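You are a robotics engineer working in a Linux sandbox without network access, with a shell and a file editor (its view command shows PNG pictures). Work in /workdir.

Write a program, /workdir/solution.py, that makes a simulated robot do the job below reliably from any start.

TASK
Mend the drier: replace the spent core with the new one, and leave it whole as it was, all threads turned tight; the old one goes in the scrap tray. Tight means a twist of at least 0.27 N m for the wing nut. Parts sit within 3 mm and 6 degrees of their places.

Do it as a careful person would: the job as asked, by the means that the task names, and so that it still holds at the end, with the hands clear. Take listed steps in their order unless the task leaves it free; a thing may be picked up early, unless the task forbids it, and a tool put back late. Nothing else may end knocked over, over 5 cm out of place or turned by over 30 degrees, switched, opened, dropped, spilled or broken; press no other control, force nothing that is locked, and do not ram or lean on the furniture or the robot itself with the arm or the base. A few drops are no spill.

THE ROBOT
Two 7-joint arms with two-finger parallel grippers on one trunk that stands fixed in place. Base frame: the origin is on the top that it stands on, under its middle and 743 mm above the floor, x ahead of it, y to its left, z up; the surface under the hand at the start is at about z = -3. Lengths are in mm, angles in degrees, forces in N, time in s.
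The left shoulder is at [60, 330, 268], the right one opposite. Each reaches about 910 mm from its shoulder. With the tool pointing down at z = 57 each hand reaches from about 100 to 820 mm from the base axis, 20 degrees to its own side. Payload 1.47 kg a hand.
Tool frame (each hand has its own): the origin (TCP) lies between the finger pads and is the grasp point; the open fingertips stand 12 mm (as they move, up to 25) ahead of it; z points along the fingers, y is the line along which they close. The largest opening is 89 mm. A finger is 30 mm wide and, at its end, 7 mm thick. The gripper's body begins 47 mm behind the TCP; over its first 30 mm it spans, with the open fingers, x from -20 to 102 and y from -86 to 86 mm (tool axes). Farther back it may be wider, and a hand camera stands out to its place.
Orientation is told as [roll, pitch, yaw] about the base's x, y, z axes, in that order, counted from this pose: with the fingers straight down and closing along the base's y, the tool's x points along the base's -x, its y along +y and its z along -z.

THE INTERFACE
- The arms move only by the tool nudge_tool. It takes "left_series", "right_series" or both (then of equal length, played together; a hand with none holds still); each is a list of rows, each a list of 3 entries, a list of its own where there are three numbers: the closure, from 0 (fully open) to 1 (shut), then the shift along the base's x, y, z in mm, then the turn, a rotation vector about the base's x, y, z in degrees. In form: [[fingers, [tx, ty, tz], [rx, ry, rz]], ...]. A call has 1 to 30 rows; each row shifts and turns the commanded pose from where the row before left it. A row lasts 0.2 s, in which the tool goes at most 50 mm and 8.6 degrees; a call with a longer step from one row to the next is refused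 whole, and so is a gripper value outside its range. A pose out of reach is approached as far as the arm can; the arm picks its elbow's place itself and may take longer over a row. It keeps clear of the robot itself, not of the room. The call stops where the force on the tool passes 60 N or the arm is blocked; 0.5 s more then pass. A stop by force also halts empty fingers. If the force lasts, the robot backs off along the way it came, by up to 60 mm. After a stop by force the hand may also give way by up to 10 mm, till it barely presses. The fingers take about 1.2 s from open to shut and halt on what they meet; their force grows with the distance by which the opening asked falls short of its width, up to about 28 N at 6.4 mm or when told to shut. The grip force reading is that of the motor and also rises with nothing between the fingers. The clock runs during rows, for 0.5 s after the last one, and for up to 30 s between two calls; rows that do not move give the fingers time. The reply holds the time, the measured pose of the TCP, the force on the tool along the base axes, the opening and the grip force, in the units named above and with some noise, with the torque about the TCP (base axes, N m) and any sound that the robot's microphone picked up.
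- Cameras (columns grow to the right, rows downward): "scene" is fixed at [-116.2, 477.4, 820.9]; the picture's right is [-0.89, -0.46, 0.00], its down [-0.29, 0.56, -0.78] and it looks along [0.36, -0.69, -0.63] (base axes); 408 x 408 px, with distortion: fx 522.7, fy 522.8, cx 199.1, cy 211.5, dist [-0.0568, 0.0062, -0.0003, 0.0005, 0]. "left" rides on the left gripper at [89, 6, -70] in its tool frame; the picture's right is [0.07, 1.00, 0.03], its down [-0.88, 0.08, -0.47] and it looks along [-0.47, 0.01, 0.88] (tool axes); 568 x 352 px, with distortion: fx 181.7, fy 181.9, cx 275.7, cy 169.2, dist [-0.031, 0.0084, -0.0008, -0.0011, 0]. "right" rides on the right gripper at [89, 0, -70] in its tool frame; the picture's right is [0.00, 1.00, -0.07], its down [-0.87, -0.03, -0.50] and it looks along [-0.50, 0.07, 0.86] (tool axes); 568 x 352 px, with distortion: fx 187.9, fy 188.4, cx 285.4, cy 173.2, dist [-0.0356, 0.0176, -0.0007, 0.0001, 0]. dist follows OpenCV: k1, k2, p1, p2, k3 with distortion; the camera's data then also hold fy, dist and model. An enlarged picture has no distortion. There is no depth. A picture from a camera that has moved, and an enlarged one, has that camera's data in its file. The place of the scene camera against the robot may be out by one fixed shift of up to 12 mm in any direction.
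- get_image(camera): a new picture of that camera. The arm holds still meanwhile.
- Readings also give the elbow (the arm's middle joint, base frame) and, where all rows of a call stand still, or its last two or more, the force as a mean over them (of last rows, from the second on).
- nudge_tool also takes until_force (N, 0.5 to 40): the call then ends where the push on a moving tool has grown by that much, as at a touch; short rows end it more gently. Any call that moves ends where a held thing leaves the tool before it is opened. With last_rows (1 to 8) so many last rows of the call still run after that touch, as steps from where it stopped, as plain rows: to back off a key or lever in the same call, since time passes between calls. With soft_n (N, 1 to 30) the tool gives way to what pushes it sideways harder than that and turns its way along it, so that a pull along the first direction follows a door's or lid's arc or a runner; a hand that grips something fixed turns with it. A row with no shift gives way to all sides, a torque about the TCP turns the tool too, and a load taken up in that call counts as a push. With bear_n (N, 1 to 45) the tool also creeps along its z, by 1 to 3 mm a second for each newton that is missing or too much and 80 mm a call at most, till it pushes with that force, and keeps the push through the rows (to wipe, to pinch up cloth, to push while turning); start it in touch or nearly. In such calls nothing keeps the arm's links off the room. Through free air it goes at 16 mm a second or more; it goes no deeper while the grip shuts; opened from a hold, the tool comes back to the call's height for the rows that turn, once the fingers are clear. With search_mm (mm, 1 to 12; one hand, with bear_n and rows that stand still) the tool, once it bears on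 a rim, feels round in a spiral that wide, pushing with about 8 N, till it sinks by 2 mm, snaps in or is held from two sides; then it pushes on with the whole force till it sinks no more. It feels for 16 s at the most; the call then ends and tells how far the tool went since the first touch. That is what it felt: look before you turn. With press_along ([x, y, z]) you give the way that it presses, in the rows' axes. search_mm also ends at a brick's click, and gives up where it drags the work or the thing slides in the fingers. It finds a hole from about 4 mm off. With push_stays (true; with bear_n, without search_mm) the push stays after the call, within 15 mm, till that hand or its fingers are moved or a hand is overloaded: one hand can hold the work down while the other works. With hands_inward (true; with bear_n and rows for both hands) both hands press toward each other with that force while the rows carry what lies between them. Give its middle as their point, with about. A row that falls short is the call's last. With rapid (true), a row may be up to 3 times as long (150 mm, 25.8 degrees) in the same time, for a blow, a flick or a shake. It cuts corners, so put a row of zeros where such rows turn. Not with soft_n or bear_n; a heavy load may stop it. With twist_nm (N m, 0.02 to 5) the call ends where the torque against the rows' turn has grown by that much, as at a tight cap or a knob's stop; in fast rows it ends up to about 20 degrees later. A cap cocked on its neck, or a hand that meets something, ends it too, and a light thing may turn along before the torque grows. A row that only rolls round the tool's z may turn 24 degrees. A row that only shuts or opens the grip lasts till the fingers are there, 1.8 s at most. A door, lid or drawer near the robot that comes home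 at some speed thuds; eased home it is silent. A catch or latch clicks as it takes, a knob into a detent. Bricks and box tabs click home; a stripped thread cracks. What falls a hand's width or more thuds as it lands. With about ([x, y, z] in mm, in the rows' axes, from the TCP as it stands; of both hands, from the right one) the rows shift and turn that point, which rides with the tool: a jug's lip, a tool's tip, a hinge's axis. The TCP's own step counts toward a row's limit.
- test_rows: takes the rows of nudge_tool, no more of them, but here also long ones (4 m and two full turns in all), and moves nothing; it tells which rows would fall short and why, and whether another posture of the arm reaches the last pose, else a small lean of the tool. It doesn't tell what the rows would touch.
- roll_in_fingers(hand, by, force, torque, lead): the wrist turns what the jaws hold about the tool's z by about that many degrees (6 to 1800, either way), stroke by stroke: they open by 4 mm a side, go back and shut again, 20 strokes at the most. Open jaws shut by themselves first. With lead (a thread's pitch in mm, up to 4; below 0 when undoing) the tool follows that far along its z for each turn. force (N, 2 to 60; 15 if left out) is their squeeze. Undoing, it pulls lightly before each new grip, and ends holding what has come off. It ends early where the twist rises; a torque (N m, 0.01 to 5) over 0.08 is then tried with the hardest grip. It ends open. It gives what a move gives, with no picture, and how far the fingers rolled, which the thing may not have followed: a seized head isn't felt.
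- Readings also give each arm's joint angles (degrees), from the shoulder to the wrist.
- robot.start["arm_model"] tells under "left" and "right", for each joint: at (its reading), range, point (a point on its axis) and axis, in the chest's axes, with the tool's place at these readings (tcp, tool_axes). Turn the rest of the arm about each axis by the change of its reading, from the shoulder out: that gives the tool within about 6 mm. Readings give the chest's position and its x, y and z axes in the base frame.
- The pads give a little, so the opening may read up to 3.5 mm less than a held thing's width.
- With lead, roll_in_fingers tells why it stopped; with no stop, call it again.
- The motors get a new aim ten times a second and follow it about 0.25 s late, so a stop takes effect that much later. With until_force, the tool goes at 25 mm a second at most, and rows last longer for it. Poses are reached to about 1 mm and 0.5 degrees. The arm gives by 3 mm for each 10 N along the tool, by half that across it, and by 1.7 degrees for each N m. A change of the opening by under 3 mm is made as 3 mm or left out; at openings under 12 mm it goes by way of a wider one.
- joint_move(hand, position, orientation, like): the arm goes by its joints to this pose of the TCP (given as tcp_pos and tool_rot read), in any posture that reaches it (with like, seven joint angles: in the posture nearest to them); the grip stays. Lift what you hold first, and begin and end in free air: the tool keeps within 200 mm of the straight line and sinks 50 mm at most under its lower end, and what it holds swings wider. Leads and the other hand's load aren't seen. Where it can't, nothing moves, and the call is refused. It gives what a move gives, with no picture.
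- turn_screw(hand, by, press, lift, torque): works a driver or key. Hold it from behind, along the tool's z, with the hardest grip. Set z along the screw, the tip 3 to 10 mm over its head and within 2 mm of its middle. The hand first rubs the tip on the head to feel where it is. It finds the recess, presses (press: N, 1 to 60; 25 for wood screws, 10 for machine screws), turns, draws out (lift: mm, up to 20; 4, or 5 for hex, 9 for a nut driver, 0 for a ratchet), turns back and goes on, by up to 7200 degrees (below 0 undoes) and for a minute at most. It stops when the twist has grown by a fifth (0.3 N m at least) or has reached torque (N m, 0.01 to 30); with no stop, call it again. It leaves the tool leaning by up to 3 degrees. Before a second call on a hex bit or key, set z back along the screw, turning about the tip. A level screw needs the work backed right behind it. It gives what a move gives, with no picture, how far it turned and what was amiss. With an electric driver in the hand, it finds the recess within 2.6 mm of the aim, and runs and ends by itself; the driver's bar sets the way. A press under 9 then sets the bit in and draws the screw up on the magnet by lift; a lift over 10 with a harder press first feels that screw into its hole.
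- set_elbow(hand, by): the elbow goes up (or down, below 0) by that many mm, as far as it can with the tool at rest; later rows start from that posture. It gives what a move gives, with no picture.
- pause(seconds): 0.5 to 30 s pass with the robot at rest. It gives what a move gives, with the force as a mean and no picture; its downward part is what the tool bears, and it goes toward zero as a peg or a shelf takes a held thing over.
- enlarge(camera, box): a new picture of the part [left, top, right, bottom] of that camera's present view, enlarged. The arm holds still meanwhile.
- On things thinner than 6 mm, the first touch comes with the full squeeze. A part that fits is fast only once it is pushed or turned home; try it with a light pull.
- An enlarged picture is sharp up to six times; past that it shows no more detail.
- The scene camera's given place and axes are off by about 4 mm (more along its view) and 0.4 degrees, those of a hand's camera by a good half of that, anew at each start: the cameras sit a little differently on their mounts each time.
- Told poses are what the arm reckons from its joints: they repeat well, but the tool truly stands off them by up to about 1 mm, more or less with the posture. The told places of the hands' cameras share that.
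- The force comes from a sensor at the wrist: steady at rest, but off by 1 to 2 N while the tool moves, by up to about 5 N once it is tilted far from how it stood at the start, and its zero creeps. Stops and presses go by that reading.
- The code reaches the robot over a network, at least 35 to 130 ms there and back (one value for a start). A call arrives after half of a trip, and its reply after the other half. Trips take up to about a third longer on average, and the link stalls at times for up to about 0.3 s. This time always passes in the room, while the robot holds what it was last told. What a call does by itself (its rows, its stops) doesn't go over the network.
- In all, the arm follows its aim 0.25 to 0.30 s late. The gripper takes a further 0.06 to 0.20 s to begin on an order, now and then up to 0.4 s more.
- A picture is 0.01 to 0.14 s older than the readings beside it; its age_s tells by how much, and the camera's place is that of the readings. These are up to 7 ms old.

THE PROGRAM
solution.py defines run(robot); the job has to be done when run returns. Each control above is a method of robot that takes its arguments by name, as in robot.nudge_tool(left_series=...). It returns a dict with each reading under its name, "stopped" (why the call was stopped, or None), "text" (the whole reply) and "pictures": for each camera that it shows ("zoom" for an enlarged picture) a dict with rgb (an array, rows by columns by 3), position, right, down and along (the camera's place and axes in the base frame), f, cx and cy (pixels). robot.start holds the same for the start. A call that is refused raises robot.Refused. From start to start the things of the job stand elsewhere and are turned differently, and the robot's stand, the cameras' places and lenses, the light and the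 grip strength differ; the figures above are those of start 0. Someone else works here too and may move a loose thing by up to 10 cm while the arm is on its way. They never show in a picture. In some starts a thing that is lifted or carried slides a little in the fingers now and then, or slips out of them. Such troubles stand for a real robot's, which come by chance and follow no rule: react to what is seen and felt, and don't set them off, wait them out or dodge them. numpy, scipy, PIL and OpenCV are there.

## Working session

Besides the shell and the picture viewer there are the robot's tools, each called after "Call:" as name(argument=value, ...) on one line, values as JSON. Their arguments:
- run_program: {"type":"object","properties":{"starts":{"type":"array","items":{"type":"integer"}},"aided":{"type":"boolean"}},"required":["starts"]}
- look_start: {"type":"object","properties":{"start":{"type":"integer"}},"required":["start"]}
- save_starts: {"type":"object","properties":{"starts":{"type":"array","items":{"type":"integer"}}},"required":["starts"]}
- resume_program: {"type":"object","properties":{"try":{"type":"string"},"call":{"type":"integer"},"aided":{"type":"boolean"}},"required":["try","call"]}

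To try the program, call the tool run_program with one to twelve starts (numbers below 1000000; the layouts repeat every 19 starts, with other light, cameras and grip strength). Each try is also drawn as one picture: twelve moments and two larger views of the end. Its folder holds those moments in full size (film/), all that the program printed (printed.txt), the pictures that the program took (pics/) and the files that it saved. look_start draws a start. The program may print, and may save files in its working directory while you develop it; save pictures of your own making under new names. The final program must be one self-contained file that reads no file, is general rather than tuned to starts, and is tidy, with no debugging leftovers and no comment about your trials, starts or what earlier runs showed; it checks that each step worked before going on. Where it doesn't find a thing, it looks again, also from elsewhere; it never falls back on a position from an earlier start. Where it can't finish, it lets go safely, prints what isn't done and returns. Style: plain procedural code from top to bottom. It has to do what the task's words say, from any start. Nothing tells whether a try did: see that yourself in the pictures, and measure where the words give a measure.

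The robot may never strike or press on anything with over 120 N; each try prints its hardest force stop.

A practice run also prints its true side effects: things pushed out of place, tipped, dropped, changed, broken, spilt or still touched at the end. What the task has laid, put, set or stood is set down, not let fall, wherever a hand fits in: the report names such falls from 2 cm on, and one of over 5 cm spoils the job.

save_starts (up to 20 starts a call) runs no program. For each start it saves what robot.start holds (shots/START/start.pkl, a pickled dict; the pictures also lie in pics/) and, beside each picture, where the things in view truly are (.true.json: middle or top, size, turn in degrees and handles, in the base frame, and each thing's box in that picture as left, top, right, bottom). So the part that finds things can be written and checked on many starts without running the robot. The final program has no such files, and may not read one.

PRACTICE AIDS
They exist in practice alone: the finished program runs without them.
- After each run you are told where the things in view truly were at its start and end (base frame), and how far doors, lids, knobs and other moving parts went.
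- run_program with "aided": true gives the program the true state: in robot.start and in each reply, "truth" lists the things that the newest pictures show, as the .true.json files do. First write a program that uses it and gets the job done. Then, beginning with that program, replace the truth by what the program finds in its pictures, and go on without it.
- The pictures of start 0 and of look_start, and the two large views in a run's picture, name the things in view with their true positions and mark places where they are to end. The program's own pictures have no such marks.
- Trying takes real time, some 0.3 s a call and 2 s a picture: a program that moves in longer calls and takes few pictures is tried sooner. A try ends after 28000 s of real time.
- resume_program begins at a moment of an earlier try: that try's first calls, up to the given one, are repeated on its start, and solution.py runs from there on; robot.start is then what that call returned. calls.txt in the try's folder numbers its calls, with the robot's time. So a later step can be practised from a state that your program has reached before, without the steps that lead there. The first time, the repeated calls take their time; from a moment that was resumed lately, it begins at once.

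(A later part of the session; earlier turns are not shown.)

Call:
run_program(starts=[202,203,204,205,206,207,208,200,191,192], aided=true)

```text
start 202: the program ran to its end; ended at 211 s after 153 calls; force stops 0; side effects: none; picture: runs/013_start202/film.png
truly, at the start (base frame, mm): new core middle [445.0, 14.0, 36.0], turned 29.0 degrees; drier shell middle [325.0, 8.0, 104.0], turned -86.0 degrees; wing nut middle [321.0, 66.0, 158.0], turned -86.0 degrees; wing nut middle [329.0, -50.0, 159.0], turned -78.0 degrees; scrap tray top [445.0, 299.0, 0.0], turned -63.0 degrees; scrap tray middle [445.0, 299.0, 13.0], turned -63.0 degrees; leaflet middle [534.0, -286.0, 123.0], turned -107.0 degrees
truly, at the end (base frame, mm): new core middle [445.0, 14.0, 36.0], turned 29.0 degrees; drier shell middle [325.0, 8.0, 104.0], turned -86.0 degrees; wing nut middle [321.0, 66.0, 158.0], turned -86.0 degrees; wing nut middle [241.0, -83.0, 3.0], turned 33.0 degrees; scrap tray top [445.0, 299.0, 0.0], turned -63.0 degrees; scrap tray middle [445.0, 299.0, 13.0], turned -63.0 degrees
Stopped: the hand was stopped on its way: stopped in row 26 (left hand): the arm was blocked (forearm on something outside); the commanded pose is now the measured one. Not done: take the wing nuts off; take the shell and the spring plate off; put the spent core in the scrap tray; put the new core in; put the spring plate and the shell back; put the wing nuts on and tighten them.

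start 203: the program ran to its end; ended at 453 s after 282 calls; force stops 0; side effects: none; picture: runs/013_start203/film.png
truly, at the start (base frame, mm): new core middle [147.0, -220.0, 32.0], turned -79.0 degrees; drier shell middle [282.0, -25.0, 100.0], turned -94.0 degrees; wing nut middle [285.0, 32.0, 154.0], turned -94.0 degrees; wing nut middle [278.0, -83.0, 154.0], turned -94.0 degrees; scrap tray top [444.0, 176.0, -3.0], turned -100.0 degrees; scrap tray middle [444.0, 176.0, 9.0], turned -100.0 degrees; leaflet middle [502.0, -418.0, 131.0], turned -106.0 degrees
truly, at the end (base frame, mm): new core middle [147.0, -220.0, 32.0], turned -79.0 degrees; drier shell middle [476.0, -50.0, 60.0], turned -94.0 degrees; wing nut middle [221.0, 145.0, 5.0], turned -106.0 degrees; wing nut middle [327.0, -199.0, 5.0], turned 75.0 degrees; spent core middle [415.0, 31.0, 18.0], turned 62.0 degrees; scrap tray top [444.0, 176.0, -3.0], turned -100.0 degrees; leaflet middle [502.0, -418.0, 131.0], turned -106.0 degrees
Stopped: cannot get at the spring plate. Not done: take the shell and the spring plate off; put the spent core in the scrap tray; put the new core in; put the spring plate and the shell back; put the wing nuts on and tighten them.

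start 204: the program ran to its end; ended at 634 s after 321 calls; force stops 1, the hardest at 70 N; side effects: none; picture: runs/013_start204/film.png
truly, at the start (base frame, mm): new core middle [100.0, -42.0, 38.0], turned 151.0 degrees; drier shell middle [254.0, -97.0, 108.0], turned -92.0 degrees; wing nut middle [256.0, -37.0, 164.0], turned -92.0 degrees; wing nut middle [252.0, -156.0, 165.0], turned -69.0 degrees; scrap tray top [262.0, 138.0, 1.0], turned -106.0 degrees; leaflet middle [420.0, -275.0, 131.0], turned -93.0 degrees; scrap tray middle [262.0, 138.0, 14.0], turned -106.0 degrees
truly, at the end (base frame, mm): new core middle [100.0, -42.0, 38.0], turned 151.0 degrees; drier shell middle [254.0, -97.0, 108.0], turned -67.0 degrees; wing nut middle [401.0, 56.0, 9.0], turned -105.0 degrees; wing nut middle [131.0, -184.0, 9.0], turned -105.0 degrees; scrap tray top [262.0, 138.0, 1.0], turned -106.0 degrees; leaflet middle [420.0, -275.0, 131.0], turned -93.0 degrees; scrap tray middle [262.0, 138.0, 14.0], turned -106.0 degrees
Stopped: the hand was stopped on its way: stopped in row 26 (left hand): the force on the tool passed its limit at 70 N (the readings are from after the stop); the commanded pose is now the measured one. Not done: take the shell and the spring plate off; put the spent core in the scrap tray; put the new core in; put the spring plate and the shell back; put the wing nuts on and tighten them.

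start 205: the program ran to its end; ended at 339 s after 197 calls; force stops 0; side effects: none; picture: runs/013_start205/film.png
truly, at the start (base frame, mm): new core middle [253.0, -313.0, 40.0], turned -24.0 degrees; drier shell middle [333.0, -104.0, 113.0], turned -85.0 degrees; wing nut middle [328.0, -43.0, 173.0], turned 106.0 degrees; wing nut middle [339.0, -166.0, 171.0], turned -85.0 degrees; scrap tray top [421.0, 125.0, 1.0], turned -99.0 degrees; leaflet middle [522.0, -329.0, 121.0], turned -93.0 degrees; scrap tray middle [421.0, 125.0, 14.0], turned -99.0 degrees
truly, at the end (base frame, mm): new core middle [253.0, -313.0, 40.0], turned -24.0 degrees; drier shell middle [161.0, -28.0, 33.0], turned -85.0 degrees; wing nut middle [251.0, 69.0, 10.0], turned -90.0 degrees; wing nut middle [191.0, -141.0, 10.0], turned -105.0 degrees; spent core middle [213.0, -23.0, 28.0], turned -85.0 degrees; scrap tray top [421.0, 125.0, 1.0], turned -99.0 degrees
Stopped: cannot get at the shell. Not done: take the shell and the spring plate off; put the spent core in the scrap tray; put the new core in; put the spring plate and the shell back; put the wing nuts on and tighten them.

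start 206: the program ran to its end; ended at 876 s after 555 calls; force stops 0; side effects: none; picture: runs/013_start206/film.png
truly, at the start (base frame, mm): new core middle [259.0, -305.0, 35.0], turned -72.0 degrees; drier shell middle [275.0, -93.0, 108.0], turned -91.0 degrees; wing nut middle [277.0, -31.0, 168.0], turned -133.0 degrees; wing nut middle [274.0, -154.0, 165.0], turned -91.0 degrees; scrap tray top [334.0, 187.0, -3.0], turned -95.0 degrees; leaflet middle [533.0, -299.0, 130.0], turned -97.0 degrees; scrap tray middle [334.0, 187.0, 11.0], turned -95.0 degrees
truly, at the end (base frame, mm): new core middle [276.0, -93.0, 78.0], turned -43.0 degrees; drier shell middle [276.0, -93.0, 108.0], turned -91.0 degrees; wing nut middle [277.0, -31.0, 165.0], turned -91.0 degrees; wing nut middle [274.0, -154.0, 165.0], turned 67.0 degrees; spent core middle [334.0, 185.0, 39.0], turned -79.0 degrees; scrap tray top [334.0, 187.0, -3.0], turned -95.0 degrees; scrap tray middle [334.0, 187.0, 11.0], turned -95.0 degrees
The drier is mended.

start 207: the program ran to its end; ended at 702 s after 1034 calls; force stops 0; side effects: none; picture: runs/013_start207/film.png
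truly, at the start (base frame, mm): new core middle [393.0, -138.0, 38.0], turned 68.0 degrees; drier shell middle [216.0, -118.0, 109.0], turned -85.0 degrees; wing nut middle [211.0, -58.0, 168.0], turned 124.0 degrees; wing nut middle [221.0, -179.0, 165.0], turned -85.0 degrees; scrap tray top [367.0, 108.0, 0.0], turned -59.0 degrees; scrap tray middle [367.0, 108.0, 14.0], turned -59.0 degrees
truly, at the end (base frame, mm): new core middle [393.0, -138.0, 38.0], turned 68.0 degrees; spring plate middle [744.0, 120.0, 16.0], turned 18.0 degrees; drier shell middle [492.0, -37.0, 67.0], turned -85.0 degrees; wing nut middle [205.0, 69.0, 8.0], turned -90.0 degrees; wing nut middle [340.0, -261.0, 8.0], turned -105.0 degrees; spent core middle [331.0, -68.0, 38.0], turned -49.0 degrees; scrap tray top [367.0, 108.0, 0.0], turned -59.0 degrees; scrap tray middle [367.0, 108.0, 14.0], turned -59.0 degrees
Stopped: cannot find the spring plate. Not done: take the shell and the spring plate off; put the spent core in the scrap tray; put the new core in; put the spring plate and the shell back; put the wing nuts on and tighten them.

start 208: the program ran to its end; ended at 1019 s after 704 calls; force stops 0; side effects: none; picture: runs/013_start208/film.png
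truly, at the start (base frame, mm): new core middle [458.0, -107.0, 31.0], turned 72.0 degrees; drier shell middle [305.0, -125.0, 102.0], turned -94.0 degrees; wing nut middle [309.0, -65.0, 158.0], turned 148.0 degrees; wing nut middle [300.0, -184.0, 157.0], turned -94.0 degrees; scrap tray top [223.0, 170.0, -6.0], turned -104.0 degrees
truly, at the end (base frame, mm): new core middle [305.0, -125.0, 72.0], turned 73.0 degrees; drier shell middle [305.0, -125.0, 102.0], turned -95.0 degrees; wing nut middle [309.0, -65.0, 157.0], turned 132.0 degrees; wing nut middle [300.0, -184.0, 157.0], turned 28.0 degrees; spent core middle [222.0, 167.0, 35.0], turned -89.0 degrees; leaflet middle [463.0, -528.0, 131.0], turned -108.0 degrees
The drier is mended.

start 200: the program ran to its end; ended at 71 s after 44 calls; force stops 0; side effects: none; picture: runs/013_start200/film.png
truly, at the start (base frame, mm): new core middle [46.0, -218.0, 39.0], turned -98.0 degrees; drier shell middle [152.0, -111.0, 110.0], turned -97.0 degrees; wing nut middle [159.0, -52.0, 166.0], turned -97.0 degrees; wing nut middle [144.0, -171.0, 168.0], turned 113.0 degrees; leaflet middle [380.0, -367.0, 124.0], turned -117.0 degrees
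truly, at the end (base frame, mm): new core middle [46.0, -218.0, 39.0], turned -98.0 degrees; drier shell middle [152.0, -111.0, 110.0], turned -97.0 degrees; wing nut middle [159.0, -52.0, 166.0], turned -97.0 degrees; wing nut middle [144.0, -171.0, 168.0], turned 113.0 degrees; leaflet middle [380.0, -367.0, 124.0], turned -117.0 degrees
Stopped: there is no room to turn the wing nut. Not done: take the wing nuts off; take the shell and the spring plate off; put the spent core in the scrap tray; put the new core in; put the spring plate and the shell back; put the wing nuts on and tighten them.

start 191: the program ran to its end; ended at 881 s after 537 calls; force stops 0; side effects: none; picture: runs/013_start191/film.png
truly, at the start (base frame, mm): new core middle [63.0, -168.0, 39.0], turned -174.0 degrees; drier shell middle [167.0, -75.0, 110.0], turned -84.0 degrees; wing nut middle [161.0, -15.0, 167.0], turned -84.0 degrees; wing nut middle [173.0, -135.0, 167.0], turned -84.0 degrees; scrap tray top [312.0, 83.0, 1.0], turned -92.0 degrees; leaflet middle [433.0, -306.0, 126.0], turned -80.0 degrees; scrap tray middle [312.0, 83.0, 15.0], turned -92.0 degrees
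truly, at the end (base frame, mm): new core middle [168.0, -74.0, 81.0], turned -153.0 degrees; drier shell middle [168.0, -76.0, 110.0], turned -84.0 degrees; wing nut middle [161.0, -15.0, 167.0], turned 20.0 degrees; wing nut middle [173.0, -135.0, 167.0], turned -174.0 degrees; spent core middle [314.0, 81.0, 43.0], turned -76.0 degrees; scrap tray top [312.0, 83.0, 1.0], turned -92.0 degrees; scrap tray middle [312.0, 83.0, 15.0], turned -92.0 degrees
The drier is mended.

start 192: the program ran to its end; ended at 375 s after 218 calls; force stops 0; side effects: none; picture: runs/013_start192/film.png
truly, at the start (base frame, mm): new core middle [382.0, -66.0, 36.0], turned 81.0 degrees; drier shell middle [266.0, -28.0, 109.0], turned -97.0 degrees; wing nut middle [273.0, 33.0, 166.0], turned -97.0 degrees; wing nut middle [259.0, -89.0, 166.0], turned -97.0 degrees; scrap tray top [356.0, 223.0, -2.0], turned -102.0 degrees; scrap tray middle [356.0, 223.0, 11.0], turned -102.0 degrees
truly, at the end (base frame, mm): new core middle [381.0, -74.0, 36.0], turned 84.0 degrees; spring plate middle [589.0, 7.0, 14.0], turned -92.0 degrees; drier shell middle [487.0, 19.0, 29.0], turned -63.0 degrees; wing nut middle [189.0, 145.0, 6.0], turned 59.0 degrees; wing nut middle [234.0, -214.0, 6.0], turned 45.0 degrees; spent core middle [374.0, -21.0, 20.0], turned 84.0 degrees; scrap tray top [356.0, 223.0, -2.0], turned -102.0 degrees; scrap tray middle [356.0, 223.0, 11.0], turned -102.0 degrees; leaflet middle [436.0, -455.0, 123.0], turned -81.0 degrees
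Stopped: cannot get at the shell. Not done: take the shell and the spring plate off; put the spent core in the scrap tray; put the new core in; put the spring plate and the shell back; put the wing nuts on and tighten them.
```

```bash
cd /workdir && cut -c1-230 runs/013_start206/log.txt | grep -v "twist_nm': 0.12.* $" | grep -v " find -> " | sed -n 10,200p
```

```text
  59.5   identify -> True wing nut [ 274.1 -154.1  165.5] foot 152.6 yaw -91.1 tilt 0.1 | true [274, -154, 165] foot 153.0 yaw -91.0 tilt 0 v13-14  q 0.93 l 0.37 c33 cpu 0.3
  66.0    . {'until_force': 7} [274.2, -154.3, 192.0] 88.7 F [0.0, -0.1, 0.1] Tz 0.01 w 51.9  
  66.0   straddle -> 13.86 wing nut [ 274.1 -154.1  165.5] foot 152.6 yaw -91.1 tilt 0.0 | true [274, -154, 165] foot 153.0 yaw -91.0 tilt 0    c38 cpu 0.2
 170.9   . {'until_force': 4.5} [274.4, -155.0, 210.4] -105.1 F [0.1, -0.4, -0.4] Tz 0.01 w 5.2  
 170.9  unscrew -> True wing nut [ 273.9 -155.3  183.8] foot 170.9 yaw 74.8 tilt 0.0 | true [274, -154, 165] foot 153.0 yaw -91.0 tilt 0    c90 cpu 0.3
 175.0   look_in_hand -> True wing nut [ 355.5 -258.9   22.4] foot 9.4 yaw 75.3 tilt 0.1 | true [355, -259, 22] foot 10.0 yaw 75.0 tilt 0 v15-15 grip [-0.4  0.2 40.4] [ 0.  -0.1] q 0.74 l 0.10 c93 cpu 0.1
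 179.7   . {'until_force': 5} [354.8, -260.4, 33.2] -105.6 F [0.3, -0.8, 0.7] Tz 0.02 w 5.2 stopped in row 6 (left hand): the force on th 
 179.7  put -> True wing nut [ 355.  -260.     5.1] foot -7.8 yaw 74.8 tilt 0.0 | true [355, -259, 22] foot 10.0 yaw 75.0 tilt 0 v15-15   c97 cpu 0.3
 190.3   identify -> True wing nut [ 354.8 -260.2    5.8] foot -7.2 yaw 74.5 tilt 0.1 | true [355, -260, 6] foot -7.0 yaw 74.0 tilt 0 v16-17  q 0.92 l 0.35 c105 cpu 0.3
 197.7   identify -> True wing nut [276.8 -30.9 167.7] foot 154.8 yaw -133.2 tilt 0.2 | true [277, -31, 168] foot 155.0 yaw -133.0 tilt 0 v18-19  q 0.91 l 0.35 c111 cpu 0.5
 204.7    . {'until_force': 7} [276.8, -30.7, 194.1] -133.0 F [0.1, -0.6, 0.2] Tz 0.03 w 51.9  
 204.7   straddle -> 151.83 wing nut [276.8 -31.  167.7] foot 154.8 yaw -133.2 tilt 0.0 | true [277, -31, 168] foot 155.0 yaw -133.0 tilt 0    c115 cpu 0.2
 288.9   . {'until_force': 4.5} [277.6, -30.8, 210.7] -104.9 F [0.0, -0.6, -0.6] Tz 0.02 w 5.2  
 288.9  unscrew -> True wing nut [277.5 -30.5 184.6] foot 171.7 yaw -105.2 tilt 0.1 | true [277, -31, 168] foot 155.0 yaw -133.0 tilt 0    c159 cpu 0.3
 293.2   look_in_hand -> True wing nut [414.5  11.7  21.1] foot 8.2 yaw -105.4 tilt 0.1 | true [414, 11, 21] foot 8.0 yaw -105.0 tilt 0 v20-20 grip [ 0.7 -0.1 40.6] [-0.1  0. ] q 0.71 l 0.11 c162 cpu 0.1
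 297.7   . {'until_force': 5} [415.0, 9.1, 33.5] -104.4 F [-0.3, -0.4, 0.5] Tz 0.03 w 5.2 stopped in row 6 (left hand): the force on th 
 297.7  put -> True wing nut [415.   10.    5.1] foot -7.8 yaw -105.2 tilt 0.0 | true [414, 11, 21] foot 8.0 yaw -105.0 tilt 0 v20-20   c166 cpu 0.3
 306.0   identify -> True wing nut [415.3   9.7   5.8] foot -7.2 yaw -104.3 tilt 0.1 | true [415, 9, 6] foot -7.0 yaw -104.0 tilt 0 v21-22  q 0.90 l 0.36 c174 cpu 0.3
 310.7   still_there -> True shell [275.7 -92.6 109.4] foot 34.6 yaw 88.8 tilt 0.0 | true [275, -93, 108] foot 35.0 yaw -91.0 tilt 0 v23-23  q 0.84 l 0.24 c178 cpu 0.1
 314.2   . {'until_force': 7} [275.4, -93.1, 179.9] 178.6 F [-0.1, -0.5, 0.1] Tz 0.0 w 42.8  
 315.6  pick -> True shell [275.7 -92.6 109.4] foot 34.6 yaw 88.8 tilt 0.0 | true [275, -93, 108] foot 35.0 yaw -91.0 tilt 0 v23-23   c181 cpu 0.3
 321.8   look_in_hand -> True shell [144.4 100.5  84.3] foot 9.5 yaw 88.7 tilt 0.3 | true [144, 100, 82] foot 10.0 yaw -91.0 tilt 0 v24-24 grip [ -1.3   0.2 145.2] [ 0.5 -0.1] q 0.81 l 0.22 c184 cpu 0.1
 324.9   . {'until_force': 14} [145.4, 99.2, 137.4] 178.4 F [0.2, -0.5, -9.0] Tz 0.01 w 23.2 stopped in row 6 (left hand): the force on th 
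 324.9  put -> True shell [145. 100.  67.] foot -7.8 yaw 88.8 tilt 0.0 | true [144, 100, 82] foot 10.0 yaw -91.0 tilt 0 v24-24   c186 cpu 0.3
 333.2   identify -> True shell [145.7  98.8  66.6] foot -8.2 yaw 88.6 tilt 0.1 | true [146, 99, 65] foot -7.0 yaw -92.0 tilt 0 v25-26  q 0.88 l 0.27 c194 cpu 0.5
 340.4   identify -> True spring plate [275.7 -92.5 126.7] foot 110.9 yaw 89.4 tilt 0.3 | true [275, -93, 128] foot 112.0 yaw -91.0 tilt 0 v27-28  q 0.81 l 0.38 c200 cpu 0.1
 345.6   still_there -> True spring plate [275.6 -92.4 126.7] foot 110.9 yaw 88.3 tilt 0.3 | true [275, -93, 128] foot 112.0 yaw -91.0 tilt 0 v29-29  q 0.82 l 0.34 c204 cpu 0.1
 348.7   . {'until_force': 7} [275.5, -92.6, 151.6] -106.5 F [-0.1, -0.5, 0.4] Tz 0.02 w 45.6  
 350.1  pick -> True spring plate [275.6 -92.4 126.7] foot 110.9 yaw 88.3 tilt 0.3 | true [275, -93, 128] foot 112.0 yaw -91.0 tilt 0 v29-29   c207 cpu 0.4
 354.7   look_in_hand -> True spring plate [129.7 -95.3  26.9] foot 11.1 yaw 58.3 tilt 1.4 | true [129, -95, 28] foot 11.0 yaw -121.0 tilt 0 v30-30 grip [-0.8  0.1 39.9] [1.3 0.2] q 0.74 l 0.14 c210 cpu 0.1
 357.6   . {'until_force': 5} [130.2, -95.6, 32.5] -136.6 F [0.1, -0.4, 0.8] Tz 0.02 w 27.2 stopped in row 6 (left hand): the force on th 
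 357.6  put -> True spring plate [130. -95.   8.] foot -7.8 yaw 58.3 tilt 0.0 | true [129, -95, 28] foot 11.0 yaw -121.0 tilt 0 v30-30   c212 cpu 0.4
 365.9   identify -> True spring plate [130.2 -95.4   8. ] foot -7.8 yaw 57.7 tilt 0.5 | true [130, -95, 10] foot -7.0 yaw -121.0 tilt 0 v31-32  q 0.79 l 0.40 c220 cpu 0.1
 369.7   still_there -> True spent core [275.6 -93.7  77.1] foot 34.6 yaw 88.5 tilt 0.0 | true [275, -93, 78] foot 35.0 yaw -91.0 tilt 0 v33-33  q 0.79 l 0.25 c224 cpu 0.1
 374.8   . {'until_force': 7} [275.1, -93.8, 111.9] 88.7 F [0.1, -0.5, 0.3] Tz 0.03 w 70.0  
 376.7  pick -> True spent core [275.6 -93.7  77.1] foot 34.6 yaw 88.5 tilt 0.0 | true [275, -93, 78] foot 35.0 yaw -91.0 tilt 0 v33-33   c229 cpu 0.3
 383.3   look_in_hand -> True spent core [333.9 186.8  58.7] foot 16.2 yaw 100.3 tilt 1.1 | true [334, 187, 59] foot 16.0 yaw -79.0 tilt 0 v34-34 grip [-2.3  0.1 76.8] [ 1.1 -0.1] q 0.73 l 0.23 c232 cpu 0.1
 387.0   . {'until_force': 5} [333.1, 184.1, 74.4] 100.9 F [0.0, -0.5, -2.0] Tz 0.02 w 51.9 stopped in row 6 (left hand): the force on th 
 387.0  put -> True spent core [333.5 185.5  37.9] foot -4.5 yaw 100.7 tilt 0.0 | true [334, 187, 59] foot 16.0 yaw -79.0 tilt 0 v34-34   c235 cpu 0.3
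 394.9   identify -> True spent core [333.9 185.   37.7] foot -4.8 yaw 101.3 tilt 0.4 | true [334, 185, 39] foot -3.0 yaw -79.0 tilt 0 v35-36  q 0.79 l 0.40 c243 cpu 0.1
 403.4   identify -> True new core [ 258.9 -305.1   34.1] foot -8.4 yaw 0.4 tilt 0.7 | true [259, -305, 35] foot -7.0 yaw -72.0 tilt 0 v37-38  q 0.74 l 0.34 c249 cpu 0.1
 406.3   still_there -> True new core [ 259.  -305.4   34.1] foot -8.4 yaw 0.3 tilt 0.7 | true [259, -305, 35] foot -7.0 yaw -72.0 tilt 0 v39-39  q 0.72 l 0.31 c253 cpu 0.1
 409.7   . {'until_force': 7} [258.4, -305.4, 70.6] 60.1 F [0.4, -0.4, 0.4] Tz 0.02 w 70.0  
 411.7  pick -> True new core [ 259.  -305.4   34.1] foot -8.4 yaw 0.3 tilt 0.7 | true [259, -305, 35] foot -7.0 yaw -72.0 tilt 0 v39-39   c256 cpu 0.3
 417.6   look_in_hand -> True new core [275.3 -91.9 107.4] foot 64.9 yaw 28.6 tilt 0.5 | true [275, -92, 107] foot 65.0 yaw -44.0 tilt 1 v40-40 grip [-1.2  0.1 77.5] [0.2 0.1] q 0.73 l 0.23 c259 cpu 0.1
 420.9   . {'until_force': 5} [275.8, -94.1, 113.0] 88.9 F [0.0, -0.2, -1.5] Tz 0.01 w 54.0 stopped in row 8 (left hand): the force on th 
 420.9  put -> True new core [275.4 -92.6  77.1] foot 34.6 yaw 28.8 tilt 0.0 | true [275, -92, 107] foot 65.0 yaw -44.0 tilt 1 v40-40   c261 cpu 0.2
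 429.5   identify -> True new core [276.3 -93.1  76.7] foot 34.2 yaw 28.2 tilt 0.7 | true [276, -93, 78] foot 35.0 yaw -43.0 tilt 0 v41-42  q 0.69 l 0.37 c269 cpu 0.1
 434.2   still_there -> True spring plate [130.2 -95.7   8. ] foot -7.8 yaw 56.5 tilt 0.5 | true [130, -95, 10] foot -7.0 yaw -121.0 tilt 0 v43-43  q 0.72 l 0.34 c273 cpu 0.1
 437.1   . {'until_force': 7} [130.0, -96.1, 33.3] 131.6 F [0.1, -0.7, 0.2] Tz 0.01 w 46.1  
 438.5  pick -> True spring plate [130.2 -95.7   8. ] foot -7.8 yaw 56.5 tilt 0.5 | true [130, -95, 10] foot -7.0 yaw -121.0 tilt 0 v43-43   c276 cpu 0.3
 442.3   look_in_hand -> True spring plate [277.5 -93.7 147.2] foot 131.4 yaw 28.2 tilt 0.2 | true [277, -93, 148] foot 131.0 yaw -150.0 tilt 1 v44-44 grip [-0.6  0.1 40.1] [ 0.7 -0.1] q 0.63 l 0.16 c279 cpu 0.1
 445.2   . {'until_force': 5} [276.1, -93.0, 152.8] 102.9 F [0.2, -0.7, 0.9] Tz 0.02 w 27.2 stopped in row 6 (left hand): the force on th 
 445.2  put -> True spring plate [276.6 -93.4 126.4] foot 110.6 yaw 28.2 tilt 0.7 | true [277, -93, 148] foot 131.0 yaw -150.0 tilt 1 v44-44   c281 cpu 0.2
 453.4   identify -> True spring plate [276.3 -92.9 126.7] foot 110.9 yaw 27.5 tilt 0.4 | true [276, -93, 128] foot 112.0 yaw -150.0 tilt 0 v45-46  q 0.83 l 0.38 c289 cpu 0.1
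 457.6   still_there -> True shell [145.5  98.6  66.6] foot -8.2 yaw 88.5 tilt 0.1 | true [146, 99, 65] foot -7.0 yaw -92.0 tilt 0 v47-47  q 0.83 l 0.22 c293 cpu 0.1
 462.7   . {'until_force': 7} [146.0, 99.0, 137.3] 178.6 F [0.1, -0.7, 0.7] Tz 0.03 w 43.5  
 464.1  pick -> True shell [145.5  98.6  66.6] foot -8.2 yaw 88.5 tilt 0.1 | true [146, 99, 65] foot -7.0 yaw -92.0 tilt 0 v47-47   c298 cpu 0.3
 469.4   look_in_hand -> True shell [275.  -91.8 236.9] foot 162.1 yaw 88.9 tilt 0.3 | true [275, -92, 235] foot 163.0 yaw -91.0 tilt 0 v48-48 grip [ -0.7   0.1 145.4] [ 0.2 -0.1] q 0.81 l 0.21 c301 cpu 0.1
 475.4   . {'until_force': 14} [275.8, -92.3, 207.6] 178.9 F [0.7, -0.4, -9.8] Tz 0.03 w 23.2  
 475.4   look_in_hand -> True shell [276.2 -92.3 137.1] foot 62.3 yaw 88.9 tilt 0.3 | true [276, -93, 136] foot 63.0 yaw -91.0 tilt 0 v49-49 grip [ -0.4   0.2 145.3] [ 0.1 -0.1] q 0.79 l 0.21 c304 cpu 0.1
 478.1   . {'until_force': 14} [276.1, -93.0, 179.7] 178.9 F [-0.1, -0.5, -8.2] Tz 0.01 w 23.2 stopped in row 8 (left hand): the force on th 
 478.1  put -> True shell [275.4 -92.6 109.4] foot 34.6 yaw 88.8 tilt 0.0 | true [276, -93, 136] foot 63.0 yaw -91.0 tilt 0 v48-49   c305 cpu 0.5
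 489.4   identify -> True shell [276.4 -93.5 109.2] foot 34.4 yaw 88.8 tilt 0.2 | true [276, -93, 108] foot 35.0 yaw -91.0 tilt 0 v50-51  q 0.88 l 0.29 c313 cpu 0.4
 494.8   still_there -> True wing nut [ 355.  -259.5    5.8] foot -7.2 yaw 74.5 tilt 0.1 | true [355, -260, 6] foot -7.0 yaw 74.0 tilt 0 v52-52  q 0.91 l 0.29 c317 cpu 0.1
 497.2   . {'until_force': 7} [354.9, -260.0, 31.4] -105.3 F [0.2, -0.6, 0.5] Tz 0.03 w 27.6  
 498.7  pick -> True wing nut [ 355.  -259.5    5.8] foot -7.2 yaw 74.5 tilt 0.1 | true [355, -260, 6] foot -7.0 yaw 74.0 tilt 0 v52-52   c319 cpu 0.2
 503.0    look_in_hand -> True wing nut [ 274.2 -153.7  186.1] foot 173.2 yaw 118.6 tilt 0.9 | true [274, -154, 186] foot 173.0 yaw 119.0 tilt 0 v53-53 grip [ 0.4 -0.  39.8] [-0.7  0.1] q 0.67 l 0.09 c322 cpu 0.1
 505.5    . {'until_force': 5} [274.3, -153.8, 200.4] -60.9 F [0.4, -0.6, 0.8] Tz 0.0 w 5.2 stopped in row 4 (left hand): the force on th 
 505.5   put -> True wing nut [ 274.2 -154.1  174.4] foot 161.5 yaw 118.8 tilt 0.0 | true [274, -154, 186] foot 173.0 yaw 119.0 tilt 0 v53-53   c324 cpu 0.3
 512.3   . {'twist_nm': 0.15} [274.2, -154.2, 199.6] 99.0 F [5.0, -0.9, -2.9] Tz 0.04 w 5.2  
 516.5   . {'twist_nm': 0.15} [274.0, -154.1, 199.2] -20.6 F [1.1, -0.6, -2.9] Tz 0.01 w 5.2  
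 516.5  start_thread -> True wing nut [ 274.2 -154.1  173.2] foot 160.3 yaw 159.3 tilt 0.1 | true [274, -154, 186] foot 173.0 yaw 119.0 tilt 0 v53-53   c327 cpu 0.3
 525.5   identify -> True wing nut [ 273.9 -154.1  172.1] foot 159.2 yaw 159.5 tilt 0.2 | true [274, -154, 172] foot 159.0 yaw 159.0 tilt 0 v54-55  q 0.92 l 0.32 c335 cpu 0.4
 531.9    . {'until_force': 7} [273.3, -153.9, 198.6] 159.7 F [0.5, -0.7, 0.6] Tz 0.02 w 51.7  
 531.9   straddle -> 84.52 wing nut [ 274.  -154.1  172.1] foot 159.2 yaw 159.5 tilt 0.0 | true [274, -154, 172] foot 159.0 yaw 159.0 tilt 0    c339 cpu 0.1
 632.5  screw_down -> True wing nut [ 274.  -154.1  165.4] foot 152.4 yaw 85.0 tilt 0.0 | true [274, -154, 172] foot 159.0 yaw 159.0 tilt 0    c386 cpu 0.3
 634.1   . {} [274.1, -153.7, 190.4] 84.0 F [-0.8, 3.7, 3.1] Tz 0.13 w 5.2  
 635.8   . {} [274.1, -153.7, 190.4] 81.7 F [-1.0, 3.0, 4.5] Tz 0.21 w 5.2  
 636.6   . {} [274.1, -153.7, 190.4] 80.3 F [0.2, 1.0, 1.1] Tz 0.16 w 5.2  
 638.2   . {} [274.1, -153.8, 190.4] 78.2 F [0.5, -2.4, 0.7] Tz 0.19 w 5.6  
 639.0   . {} [274.1, -153.8, 190.4] 77.0 F [0.2, -2.2, 0.8] Tz 0.24 w 5.6  
 639.9   . {} [274.0, -153.8, 190.4] 75.8 F [-1.0, 0.8, 4.0] Tz 0.31 w 5.6  
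 640.7   . {} [274.2, -153.7, 190.4] 74.5 F [-0.4, 0.7, 1.1] Tz 0.31 w 5.6  
 641.5   . {} [274.2, -153.8, 190.4] 73.3 F [-1.0, 2.5, 3.9] Tz 0.36 w 5.6  
 642.4   . {} [274.0, -153.7, 190.4] 72.2 F [-1.7, 2.2, 4.3] Tz 0.38 w 5.6  
 643.3   . {} [274.1, -153.7, 190.4] 71.1 F [-1.2, 3.0, 3.3] Tz 0.38 w 5.6  
 644.1   . {} [274.1, -153.8, 190.4] 70.1 F [-0.1, -2.3, 0.8] Tz 0.25 w 5.6  
 644.9   . {} [274.1, -153.7, 190.4] 69.0 F [0.0, -3.0, 1.0] Tz 0.38 w 5.6  
 645.8   . {} [274.1, -153.7, 190.4] 67.6 F [-0.2, -4.2, 0.9] Tz 0.32 w 5.6  
 646.6   . {} [274.2, -153.7, 190.4] 66.6 F [-1.4, 2.2, 3.6] Tz 0.56 w 5.6  
 646.6  tighten -> True     c403 cpu 0.0
 655.9   identify -> True wing nut [ 274. -154.  165.] foot 152.1 yaw -112.8 tilt 0.0 | true [274, -154, 165] foot 152.0 yaw 67.0 tilt 0 v56-57  q 0.91 l 0.36 c411 cpu 0.4
 662.7   still_there -> True wing nut [415.4   9.9   5.8] foot -7.2 yaw -104.2 tilt 0.1 | true [415, 9, 6] foot -7.0 yaw -104.0 tilt 0 v58-58  q 0.92 l 0.31 c415 cpu 0.1
 667.1   . {'until_force': 7} [416.5, 10.7, 32.2] -104.5 F [-0.2, -0.7, 1.1] Tz 0.03 w 26.7  
 668.8  pick -> True wing nut [415.4   9.9   5.8] foot -7.2 yaw -104.2 tilt 0.1 | true [415, 9, 6] foot -7.0 yaw -104.0 tilt 0 v58-58   c420 cpu 0.2
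 673.6    look_in_hand -> True wing nut [276.4 -30.3 186.4] foot 173.4 yaw -51.2 tilt 0.3 | true [276, -31, 186] foot 173.0 yaw -51.0 tilt 1 v59-59 grip [ 0.2  0.1 39.1] [-0.3 -0. ] q 0.58 l 0.10 c423 cpu 0.1
 677.7    . {'until_force': 5} [277.1, -30.8, 199.9] -51.2 F [0.0, -0.8, 1.7] Tz 0.02 w 5.2 stopped in row 4 (left hand): the force on th 
 677.7   put -> True wing nut [276.7 -31.1 174.4] foot 161.5 yaw -51.2 tilt 0.0 | true [276, -31, 186] foot 173.0 yaw -51.0 tilt 1 v59-59   c427 cpu 0.2
 684.5   . {'twist_nm': 0.15} [276.8, -31.3, 199.2] 117.1 F [1.8, -0.2, -2.2] Tz 0.02 w 5.2  
 688.7   . {'twist_nm': 0.15} [276.6, -31.1, 198.8] 2.1 F [-0.6, -0.3, -1.2] Tz 0.02 w 5.2  
 688.7  start_thread -> True wing nut [276.6 -31.1 173.3] foot 160.4 yaw 2.0 tilt 0.2 | true [276, -31, 186] foot 173.0 yaw -51.0 tilt 1 v59-59   c430 cpu 0.3
 697.3   identify -> True wing nut [277.  -30.9 172. ] foot 159.1 yaw 2.3 tilt 0.0 | true [277, -31, 172] foot 159.0 yaw 2.0 tilt 0 v60-61  q 0.93 l 0.36 c438 cpu 0.4
 704.4    . {'until_force': 7} [276.8, -31.6, 198.7] -177.5 F [-0.1, -0.9, 1.0] Tz 0.03 w 51.9  
 704.4   straddle -> 107.33 wing nut [276.8 -31.  172. ] foot 159.1 yaw 2.3 tilt 0.0 | true [277, -31, 172] foot 159.0 yaw 2.0 tilt 0    c442 cpu 0.2
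 805.3  screw_down -> True wing nut [276.8 -31.  165.4] foot 152.4 yaw -44.3 tilt 0.0 | true [277, -31, 172] foot 159.0 yaw 2.0 tilt 0    c486 cpu 0.3
 808.6   . {} [276.9, -31.3, 191.3] 132.9 F [-0.5, -0.5, 1.1] Tz 0.12 w 5.2  
 811.9   . {} [276.9, -31.3, 191.3] 128.2 F [-0.4, -0.9, 0.8] Tz 0.12 w 5.2  
 812.8   . {} [276.9, -31.3, 191.3] 127.0 F [-0.4, -1.7, 0.8] Tz 0.13 w 5.2  
 813.6   . {} [276.9, -31.3, 191.3] 125.9 F [-0.1, -1.2, 0.9] Tz 0.11 w 5.2  
 816.0   . {} [276.9, -31.3, 191.3] 122.1 F [-0.2, -0.9, 0.7] Tz 0.12 w 5.2  
 816.9   . {} [276.9, -31.4, 191.3] 121.0 F [-0.1, -0.7, 0.9] Tz 0.13 w 5.2  
 817.7   . {} [276.9, -31.4, 191.3] 119.8 F [-0.2, -0.8, 0.8] Tz 0.16 w 5.2  
 818.5   . {} [276.9, -31.4, 191.3] 118.8 F [-0.2, -1.1, 0.9] Tz 0.13 w 5.2  
 819.4   . {} [276.9, -31.4, 191.3] 117.2 F [-0.1, 0.7, 0.9] Tz 0.15 w 5.2  
 820.2   . {} [276.8, -31.4, 191.3] 116.2 F [0.2, -0.3, 0.9] Tz 0.15 w 5.2  
 821.0   . {} [276.8, -31.5, 191.3] 115.0 F [-2.1, 2.3, 3.7] Tz 0.13 w 5.2  
 822.6   . {} [276.8, -31.5, 191.2] 112.9 F [0.9, -3.0, 0.9] Tz 0.16 w 5.2  
 823.5   . {} [276.8, -31.5, 191.2] 111.5 F [-2.2, 1.7, 5.0] Tz 0.12 w 5.6  
 824.3   . {} [276.8, -31.5, 191.2] 110.3 F [1.2, -3.7, 0.9] Tz 0.2 w 5.6  
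 825.1   . {} [276.8, -31.5, 191.2] 109.0 F [1.3, -3.0, 0.9] Tz 0.19 w 5.6  
 825.1  tighten -> False     c510 cpu 0.1
 835.2   identify -> True wing nut [276.9 -30.9 165.2] foot 152.3 yaw 109.3 tilt 0.2 | true [277, -31, 165] foot 153.0 yaw -71.0 tilt 0 v62-63  q 0.93 l 0.36 c518 cpu 0.4
 847.2    . {'until_force': 7} [277.0, -30.0, 191.5] 108.9 F [-0.2, -0.9, 0.9] Tz 0.02 w 51.9  
 847.2   straddle -> 34.32 wing nut [276.8 -31.  165.2] foot 152.3 yaw 109.3 tilt 0.0 | true [277, -31, 165] foot 153.0 yaw -71.0 tilt 0    c525 cpu 0.2
 849.9  screw_down -> True wing nut [276.8 -31.  165.2] foot 152.3 yaw 109.0 tilt 0.0 | true [277, -31, 165] foot 153.0 yaw -71.0 tilt 0    c527 cpu 0.2
 851.5   . {} [276.7, -30.3, 191.4] 106.8 F [-0.1, 0.9, 0.9] Tz 0.22 w 5.6  
 852.4   . {} [276.6, -30.3, 191.4] 105.6 F [-0.1, -3.4, 1.8] Tz 0.12 w 5.6  
 853.2   . {} [276.6, -30.3, 191.4] 104.3 F [1.7, -2.6, 0.9] Tz 0.21 w 5.6  
 854.0   . {} [276.7, -30.3, 191.4] 103.2 F [1.9, -2.4, 0.8] Tz 0.25 w 5.6  
 854.8   . {} [276.7, -30.3, 191.4] 102.0 F [-1.7, 1.4, 4.3] Tz 0.23 w 5.6  
 855.7   . {} [276.6, -30.3, 191.4] 100.9 F [-0.2, 0.4, 0.7] Tz 0.25 w 5.6  
 856.5   . {} [276.7, -30.3, 191.4] 99.4 F [0.9, -3.1, 0.7] Tz 0.13 w 5.6  
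 857.3   . {} [276.7, -30.3, 191.4] 98.6 F [-0.2, -0.2, 0.8] Tz 0.22 w 5.6  
 858.1   . {} [276.7, -30.3, 191.4] 97.3 F [-1.3, 0.5, 2.9] Tz 0.31 w 5.6  
 859.0   . {} [276.7, -30.2, 191.4] 96.1 F [-1.0, -1.0, 2.9] Tz 0.29 w 5.6  
 859.8   . {} [276.7, -30.2, 191.4] 95.1 F [-0.8, -0.2, 2.7] Tz 0.36 w 5.6  
 860.6   . {} [276.7, -30.1, 191.4] 94.0 F [0.3, -0.9, 0.7] Tz 0.23 w 5.6  
 861.4   . {} [276.7, -30.1, 191.4] 92.9 F [-0.5, -0.3, 0.8] Tz 0.37 w 5.6  
 862.3   . {} [276.7, -30.1, 191.4] 91.5 F [0.1, -3.5, 0.8] Tz 0.32 w 5.6  
 863.1   . {} [276.8, -30.2, 191.4] 90.5 F [0.3, -1.4, 0.6] Tz 0.36 w 5.6  
 863.9   . {} [276.9, -30.2, 191.4] 89.1 F [0.3, -2.1, 0.7] Tz 0.41 w 5.6  
 864.7   . {} [276.9, -30.2, 191.4] 88.2 F [-1.4, 0.3, 3.0] Tz 0.49 w 5.6  
 864.7  tighten -> True     c545 cpu 0.0
 873.2   identify -> True wing nut [276.8 -31.  165.3] foot 152.4 yaw -91.1 tilt 0.3 | true [277, -31, 165] foot 153.0 yaw -91.0 tilt 0 v64-65  q 0.93 l 0.38 c553 cpu 0.3
```

```bash
cd /workdir && cat > lg.sh <<'E'
#!/bin/bash
# lg.sh start [from [to]] : compact log of the last run of that start
d=$(ls -d /workdir/runs/*_start$1 | tail -1)
awk -v a=${2:-0} -v b=${3:-99999} '$1>=a && $1<=b' $d/log.txt | grep -v "twist_nm': 0.12.*[0-9]  $" | grep -v " find -> " | sed -e 's/  */ /g' -e 's/stopped in row [0-9]* (left hand): the//' -e 's/ cpu [0-9.]*//' -e 's/\[ /[/g' | cut -c1-${W:-200}
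E
chmod +x lg.sh; for s in 203 205 207 192; do echo == $s; ./lg.sh $s | grep -A3 "pick -> True shell" | head -5; done; echo; ./lg.sh 202 150; ./lg.sh 200 40; ./lg.sh 204 280
```

```text
== 203
 339.8 pick -> True shell [281.1 -25.7 101.8] foot 32.1 yaw 86.2 tilt 0.0 | true [282, -25, 100] foot 32.0 yaw -94.0 tilt 0 v23-23 c195
 343.7 look_in_hand -> False shell [472.8 -49.5 72. ] foot 2.3 yaw 86.2 tilt 0.7 | true [467, -48, 71] foot -2.0 yaw -94.0 tilt 10 v24-24 grip [-2.8 0.3 145. ] [0.9 -0.1] q 0.36 l 0.06 c198
 343.7 put -> False shell [472.8 -49.5 72. ] foot 2.3 yaw 86.2 tilt 0.7 | true [467, -48, 71] foot -2.0 yaw -94.0 tilt 10 v24-24 c198
 352.9 identify -> False shell [472.8 -49.5 72. ] foot 2.3 yaw 86.2 tilt 0.7 | true [456, -48, 60] foot -7.0 yaw -94.0 tilt 0 v25-26 q 0.33 l 0.06 c207
--
== 205
 282.4 pick -> True shell [332.7 -103.4 114. ] foot 38.6 yaw 94.8 tilt 0.0 | true [333, -104, 113] foot 40.0 yaw -85.0 tilt 0 v23-23 c168
 286.2 look_in_hand -> False shell [160.2 -19.5 85.3] foot 10.0 yaw 94.7 tilt 0.7 | true [192, -18, 91] foot 9.0 yaw -85.0 tilt 35 v24-24 grip [1.3 -0.1 150.3] [0.1 0.1] q 0.15 l 0.02 c171
 286.2 put -> False shell [160.2 -19.5 85.3] foot 10.0 yaw 94.7 tilt 0.7 | true [192, -18, 91] foot 9.0 yaw -85.0 tilt 35 v24-24 c171
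 295.4 identify -> False shell [160.2 -19.5 85.3] foot 10.0 yaw 94.7 tilt 0.7 | true [161, -28, 33] foot -18.0 yaw -85.0 tilt 90 v25-26 q 0.14 l 0.02 c180
== 207
 318.7 pick -> True shell [215.7 -118.4 110.6] foot 37.2 yaw 94.9 tilt 0.0 | true [216, -118, 109] foot 38.0 yaw -85.0 tilt 0 v23-23 c187
 323.9 look_in_hand -> False shell [490.3 -34.7 90.4] foot 17.0 yaw 94.8 tilt 0.3 | true [472, -36, 85] foot 6.0 yaw -85.0 tilt 21 v24-24 grip [0.3 0.1 140.3] [0.3 0.1] q 0.22 l 0.03 c190
 323.9 put -> False shell [490.3 -34.7 90.4] foot 17.0 yaw 94.8 tilt 0.3 | true [472, -36, 85] foot 6.0 yaw -85.0 tilt 21 v24-24 c190
 332.9 identify -> False shell [490.3 -34.7 90.4] foot 17.0 yaw 94.8 tilt 0.3 | true [447, -37, 67] foot -4.0 yaw -85.0 tilt 0 v25-26 q 0.16 l 0.01 c199
--
== 192
 318.9 pick -> True shell [267.3 -28.1 111.3] foot 36.5 yaw 83.6 tilt 0.0 | true [266, -28, 109] foot 36.0 yaw -97.0 tilt 0 v23-23 c189
 323.5 look_in_hand -> False shell [488.4 39.1 87.8] foot 13.0 yaw 113.6 tilt 0.8 | true [461, 27, 90] foot 9.0 yaw -66.0 tilt 33 v24-24 grip [1.7 0.9 146.4] [-0.2 -0.5] q 0.21 l 0.03 c192
 323.5 put -> False shell [488.4 39.1 87.8] foot 13.0 yaw 113.6 tilt 0.8 | true [461, 27, 90] foot 9.0 yaw -66.0 tilt 33 v24-24 c192
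 333.7 identify -> False shell [488.4 39.1 87.8] foot 13.0 yaw 113.6 tilt 0.8 | true [487, 19, 29] foot -33.0 yaw -63.0 tilt 89 v25-26 q 0.25 l 0.01 c201

 150.6 . {'until_force': 4.5} [330.3, -49.4, 204.3] -89.7 F [-0.1, 0.2, 0.0] Tz 0.0 w 4.8 
 150.6 unscrew -> True wing nut [330.4 -49.1 177.6] foot 165.5 yaw -90.0 tilt 0.1 | true [329, -50, 159] foot 147.0 yaw -78.0 tilt 0 c80
 153.3 . {} [369.5, -170.3, 183.8] -119.7 F [0.2, 0.1, 0.6] Tz 0.0 w 0.0  held thing 
 153.3 put -> False wing nut [369.7 -169.9 157.1] foot 145.0 yaw -120.0 tilt 0.3 | true [329, -50, 159] foot 147.0 yaw -78.0 tilt 0 c82
 161.8 identify -> False wing nut [369.7 -169.9 157.1] foot 145.0 yaw -120.0 tilt 0.3 | true [241, -83, 3] foot -9.0 yaw 33.0 tilt 114 v15-16 q 0.12 l 0.00 c90
 170.3 x left hand would fall short: row 5, 6, 7 (row 5: the arm is stretched; short by 86.0 mm and 9.0 degrees; no clear posture reaches t
 170.3 x left hand would fall short: row 5, 6 (row 5: the arm is stretched; short by 89.0 mm and 14.0 degrees; no clear posture reaches the
 170.3 x left hand would fall short: row 8, 9, 10 (row 8: the arm is stretched; short by 14.0 mm and 7.0 degrees; no clear posture reaches 
 198.7 x left hand would fall short: row 8, 9 (row 8: the arm is stretched; short by 13.0 mm and 39.0 degrees; no clear posture reaches the
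 198.7 x left hand would fall short: row 4, 5, 6 (row 4: the arm is stretched; short by 26.0 mm and 22.0 degrees; no clear posture reaches 
 208.1 . {} [742.5, 198.9, 78.9] -149.9 F [0.0, 0.2, 0.1] Tz -0.01 w 88.3  arm was bl 
 67.4 identify -> True wing nut [144.1 -171.2 167.7] foot 155.1 yaw 113.1 tilt 0.2 | true [144, -171, 168] foot 155.0 yaw 113.0 tilt 0 v13-14 q 0.88 l 0.36 c33
 67.4 x left hand would fall short: row 4, 5, 6, 7, 8, 9 (row 4: the arm would meet the other arm; short by 12.0 mm and 0.0 degrees; anoth
 304.8 . {'until_force': 4.5} [255.5, -37.2, 209.4] -105.1 F [0.2, 0.5, -0.1] Tz 0.01 w 5.3 
 304.8 unscrew -> True wing nut [255.6 -36.9 182.5] foot 170.0 yaw 74.8 tilt 0.0 | true [256, -37, 164] foot 152.0 yaw -92.0 tilt 0 c175
 309.1 look_in_hand -> True wing nut [400.1 55.2 25.9] foot 13.4 yaw 75.0 tilt 0.2 | true [400, 56, 26] foot 14.0 yaw -105.0 tilt 0 v20-20 grip [0. 0.1 39.9] [0. -0.] q 0.68 l 0.06 c178
 311.0 . {'until_force': 5} [400.3, 54.2, 36.2] -105.2 F [0.0, 0.1, 0.6] Tz 0.0 w 5.3  force on th 
 311.0 put -> True wing nut [400. 55. 8.5] foot -4.0 yaw 74.8 tilt 0.0 | true [400, 56, 26] foot 14.0 yaw -105.0 tilt 0 v20-20 c179
 319.4 identify -> True wing nut [400.5 55.8 9. ] foot -3.5 yaw -105.1 tilt 0.2 | true [401, 56, 9] foot -3.0 yaw -105.0 tilt 0 v21-22 q 0.89 l 0.38 c187
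 324.3 still_there -> True shell [253.5 -96.6 109.6] foot 37.1 yaw 88.1 tilt 0.0 | true [254, -97, 108] foot 38.0 yaw -92.0 tilt 0 v23-23 q 0.77 l 0.25 c191
 327.7 . {'until_force': 7} [254.0, -96.6, 179.2] 178.0 F [0.6, -0.1, 0.4] Tz 0.01 w 42.0 
 329.1 pick -> True shell [253.5 -96.6 109.6] foot 37.1 yaw 88.1 tilt 0.0 | true [254, -97, 108] foot 38.0 yaw -92.0 tilt 0 v23-23 c194
 330.8 . {} [254.4, -96.2, 257.5] 178.0 F [0.5, -0.1, 0.0] Tz 0.01 w 0.0  held thing 
 330.8 put -> False shell [253.9 -96.3 187.8] foot 115.3 yaw 88.1 tilt 0.1 | true [254, -97, 108] foot 38.0 yaw -92.0 tilt 0 c196
 339.9 identify -> False shell [253.9 -96.3 187.8] foot 115.3 yaw 88.1 tilt 0.1 | true [254, -98, 108] foot 38.0 yaw -92.0 tilt 0 v24-25 q 0.25 l 0.03 c205
 377.1 identify -> False shell [261.6 -99.2 68.5] foot -4.0 yaw 100.0 tilt 0.0 | true [254, -98, 108] foot 38.0 yaw -92.0 tilt 0 v30-31 q 0.28 l 0.09 c220
 383.5 identify -> False shell [231.3 -94.9 30.8] foot 30.8 yaw -90.0 tilt 90.0 | true [254, -98, 108] foot 38.0 yaw -92.0 tilt 0 v32-33 q 0.13 l 0.04 c226
 426.7 identify -> False shell [242.2 -97.5 68.5] foot -4.0 yaw 90.0 tilt 0.0 | true [254, -98, 108] foot 38.0 yaw -92.0 tilt 0 v38-39 q 0.22 l 0.07 c241
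 433.4 identify -> False shell [261.6 -99.2 68.5] foot -4.0 yaw 100.0 tilt 0.0 | true [254, -98, 108] foot 38.0 yaw -92.0 tilt 0 v40-41 q 0.25 l 0.09 c247
 477.7 identify -> False shell [250.2 -96.6 68.5] foot -4.0 yaw 100.0 tilt 0.0 | true [254, -98, 108] foot 38.0 yaw -92.0 tilt 0 v46-47 q 0.22 l 0.09 c262
 484.9 identify -> False shell [236.7 -103.4 30.8] foot 30.8 yaw -100.0 tilt 90.0 | true [249, -97, 124] foot 50.0 yaw -91.0 tilt 7 v48-49 q 0.18 l 0.05 c268
 529.2 identify -> False shell [250.2 -96.6 68.5] foot -4.0 yaw 100.0 tilt 0.0 | true [249, -97, 124] foot 50.0 yaw -91.0 tilt 7 v54-55 q 0.20 l 0.06 c283
 531.9 . {} [242.0, -107.0, 148.2] 90.4 F [1.3, 12.0, 34.5] Tz 0.19 w 88.8 
 536.3 identify -> False shell [236.7 -102.9 30.8] foot 30.8 yaw -100.0 tilt 90.0 | true [253, -97, 108] foot 38.0 yaw -67.0 tilt 0 v56-57 q 0.20 l 0.06 c289
 536.3 x left hand would fall short: row 3, 4, 5, 6, 7, 8, 9, 10, 11 (row 3: the arm is stretched; short by 25.0 mm and 5.0 degrees; no cle
 572.2 identify -> False shell [250.2 -96.6 68.5] foot -4.0 yaw 100.0 tilt 0.0 | true [253, -97, 108] foot 38.0 yaw -67.0 tilt 0 v58-59 q 0.20 l 0.07 c296
 579.7 identify -> False shell [236.7 -102.9 30.8] foot 30.8 yaw -100.0 tilt 90.0 | true [253, -96, 108] foot 38.0 yaw -69.0 tilt 0 v60-61 q 0.22 l 0.08 c302
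 624.5 identify -> False shell [250.2 -99.2 68.5] foot -4.0 yaw 90.0 tilt 0.0 | true [253, -96, 108] foot 38.0 yaw -69.0 tilt 0 v66-67 q 0.23 l 0.08 c317
 631.4 . {} [281.3, -123.7, 163.0] -121.0 F [-1.8, 1.2, -0.6] Tz 0.02 w 88.8  force on t 
```

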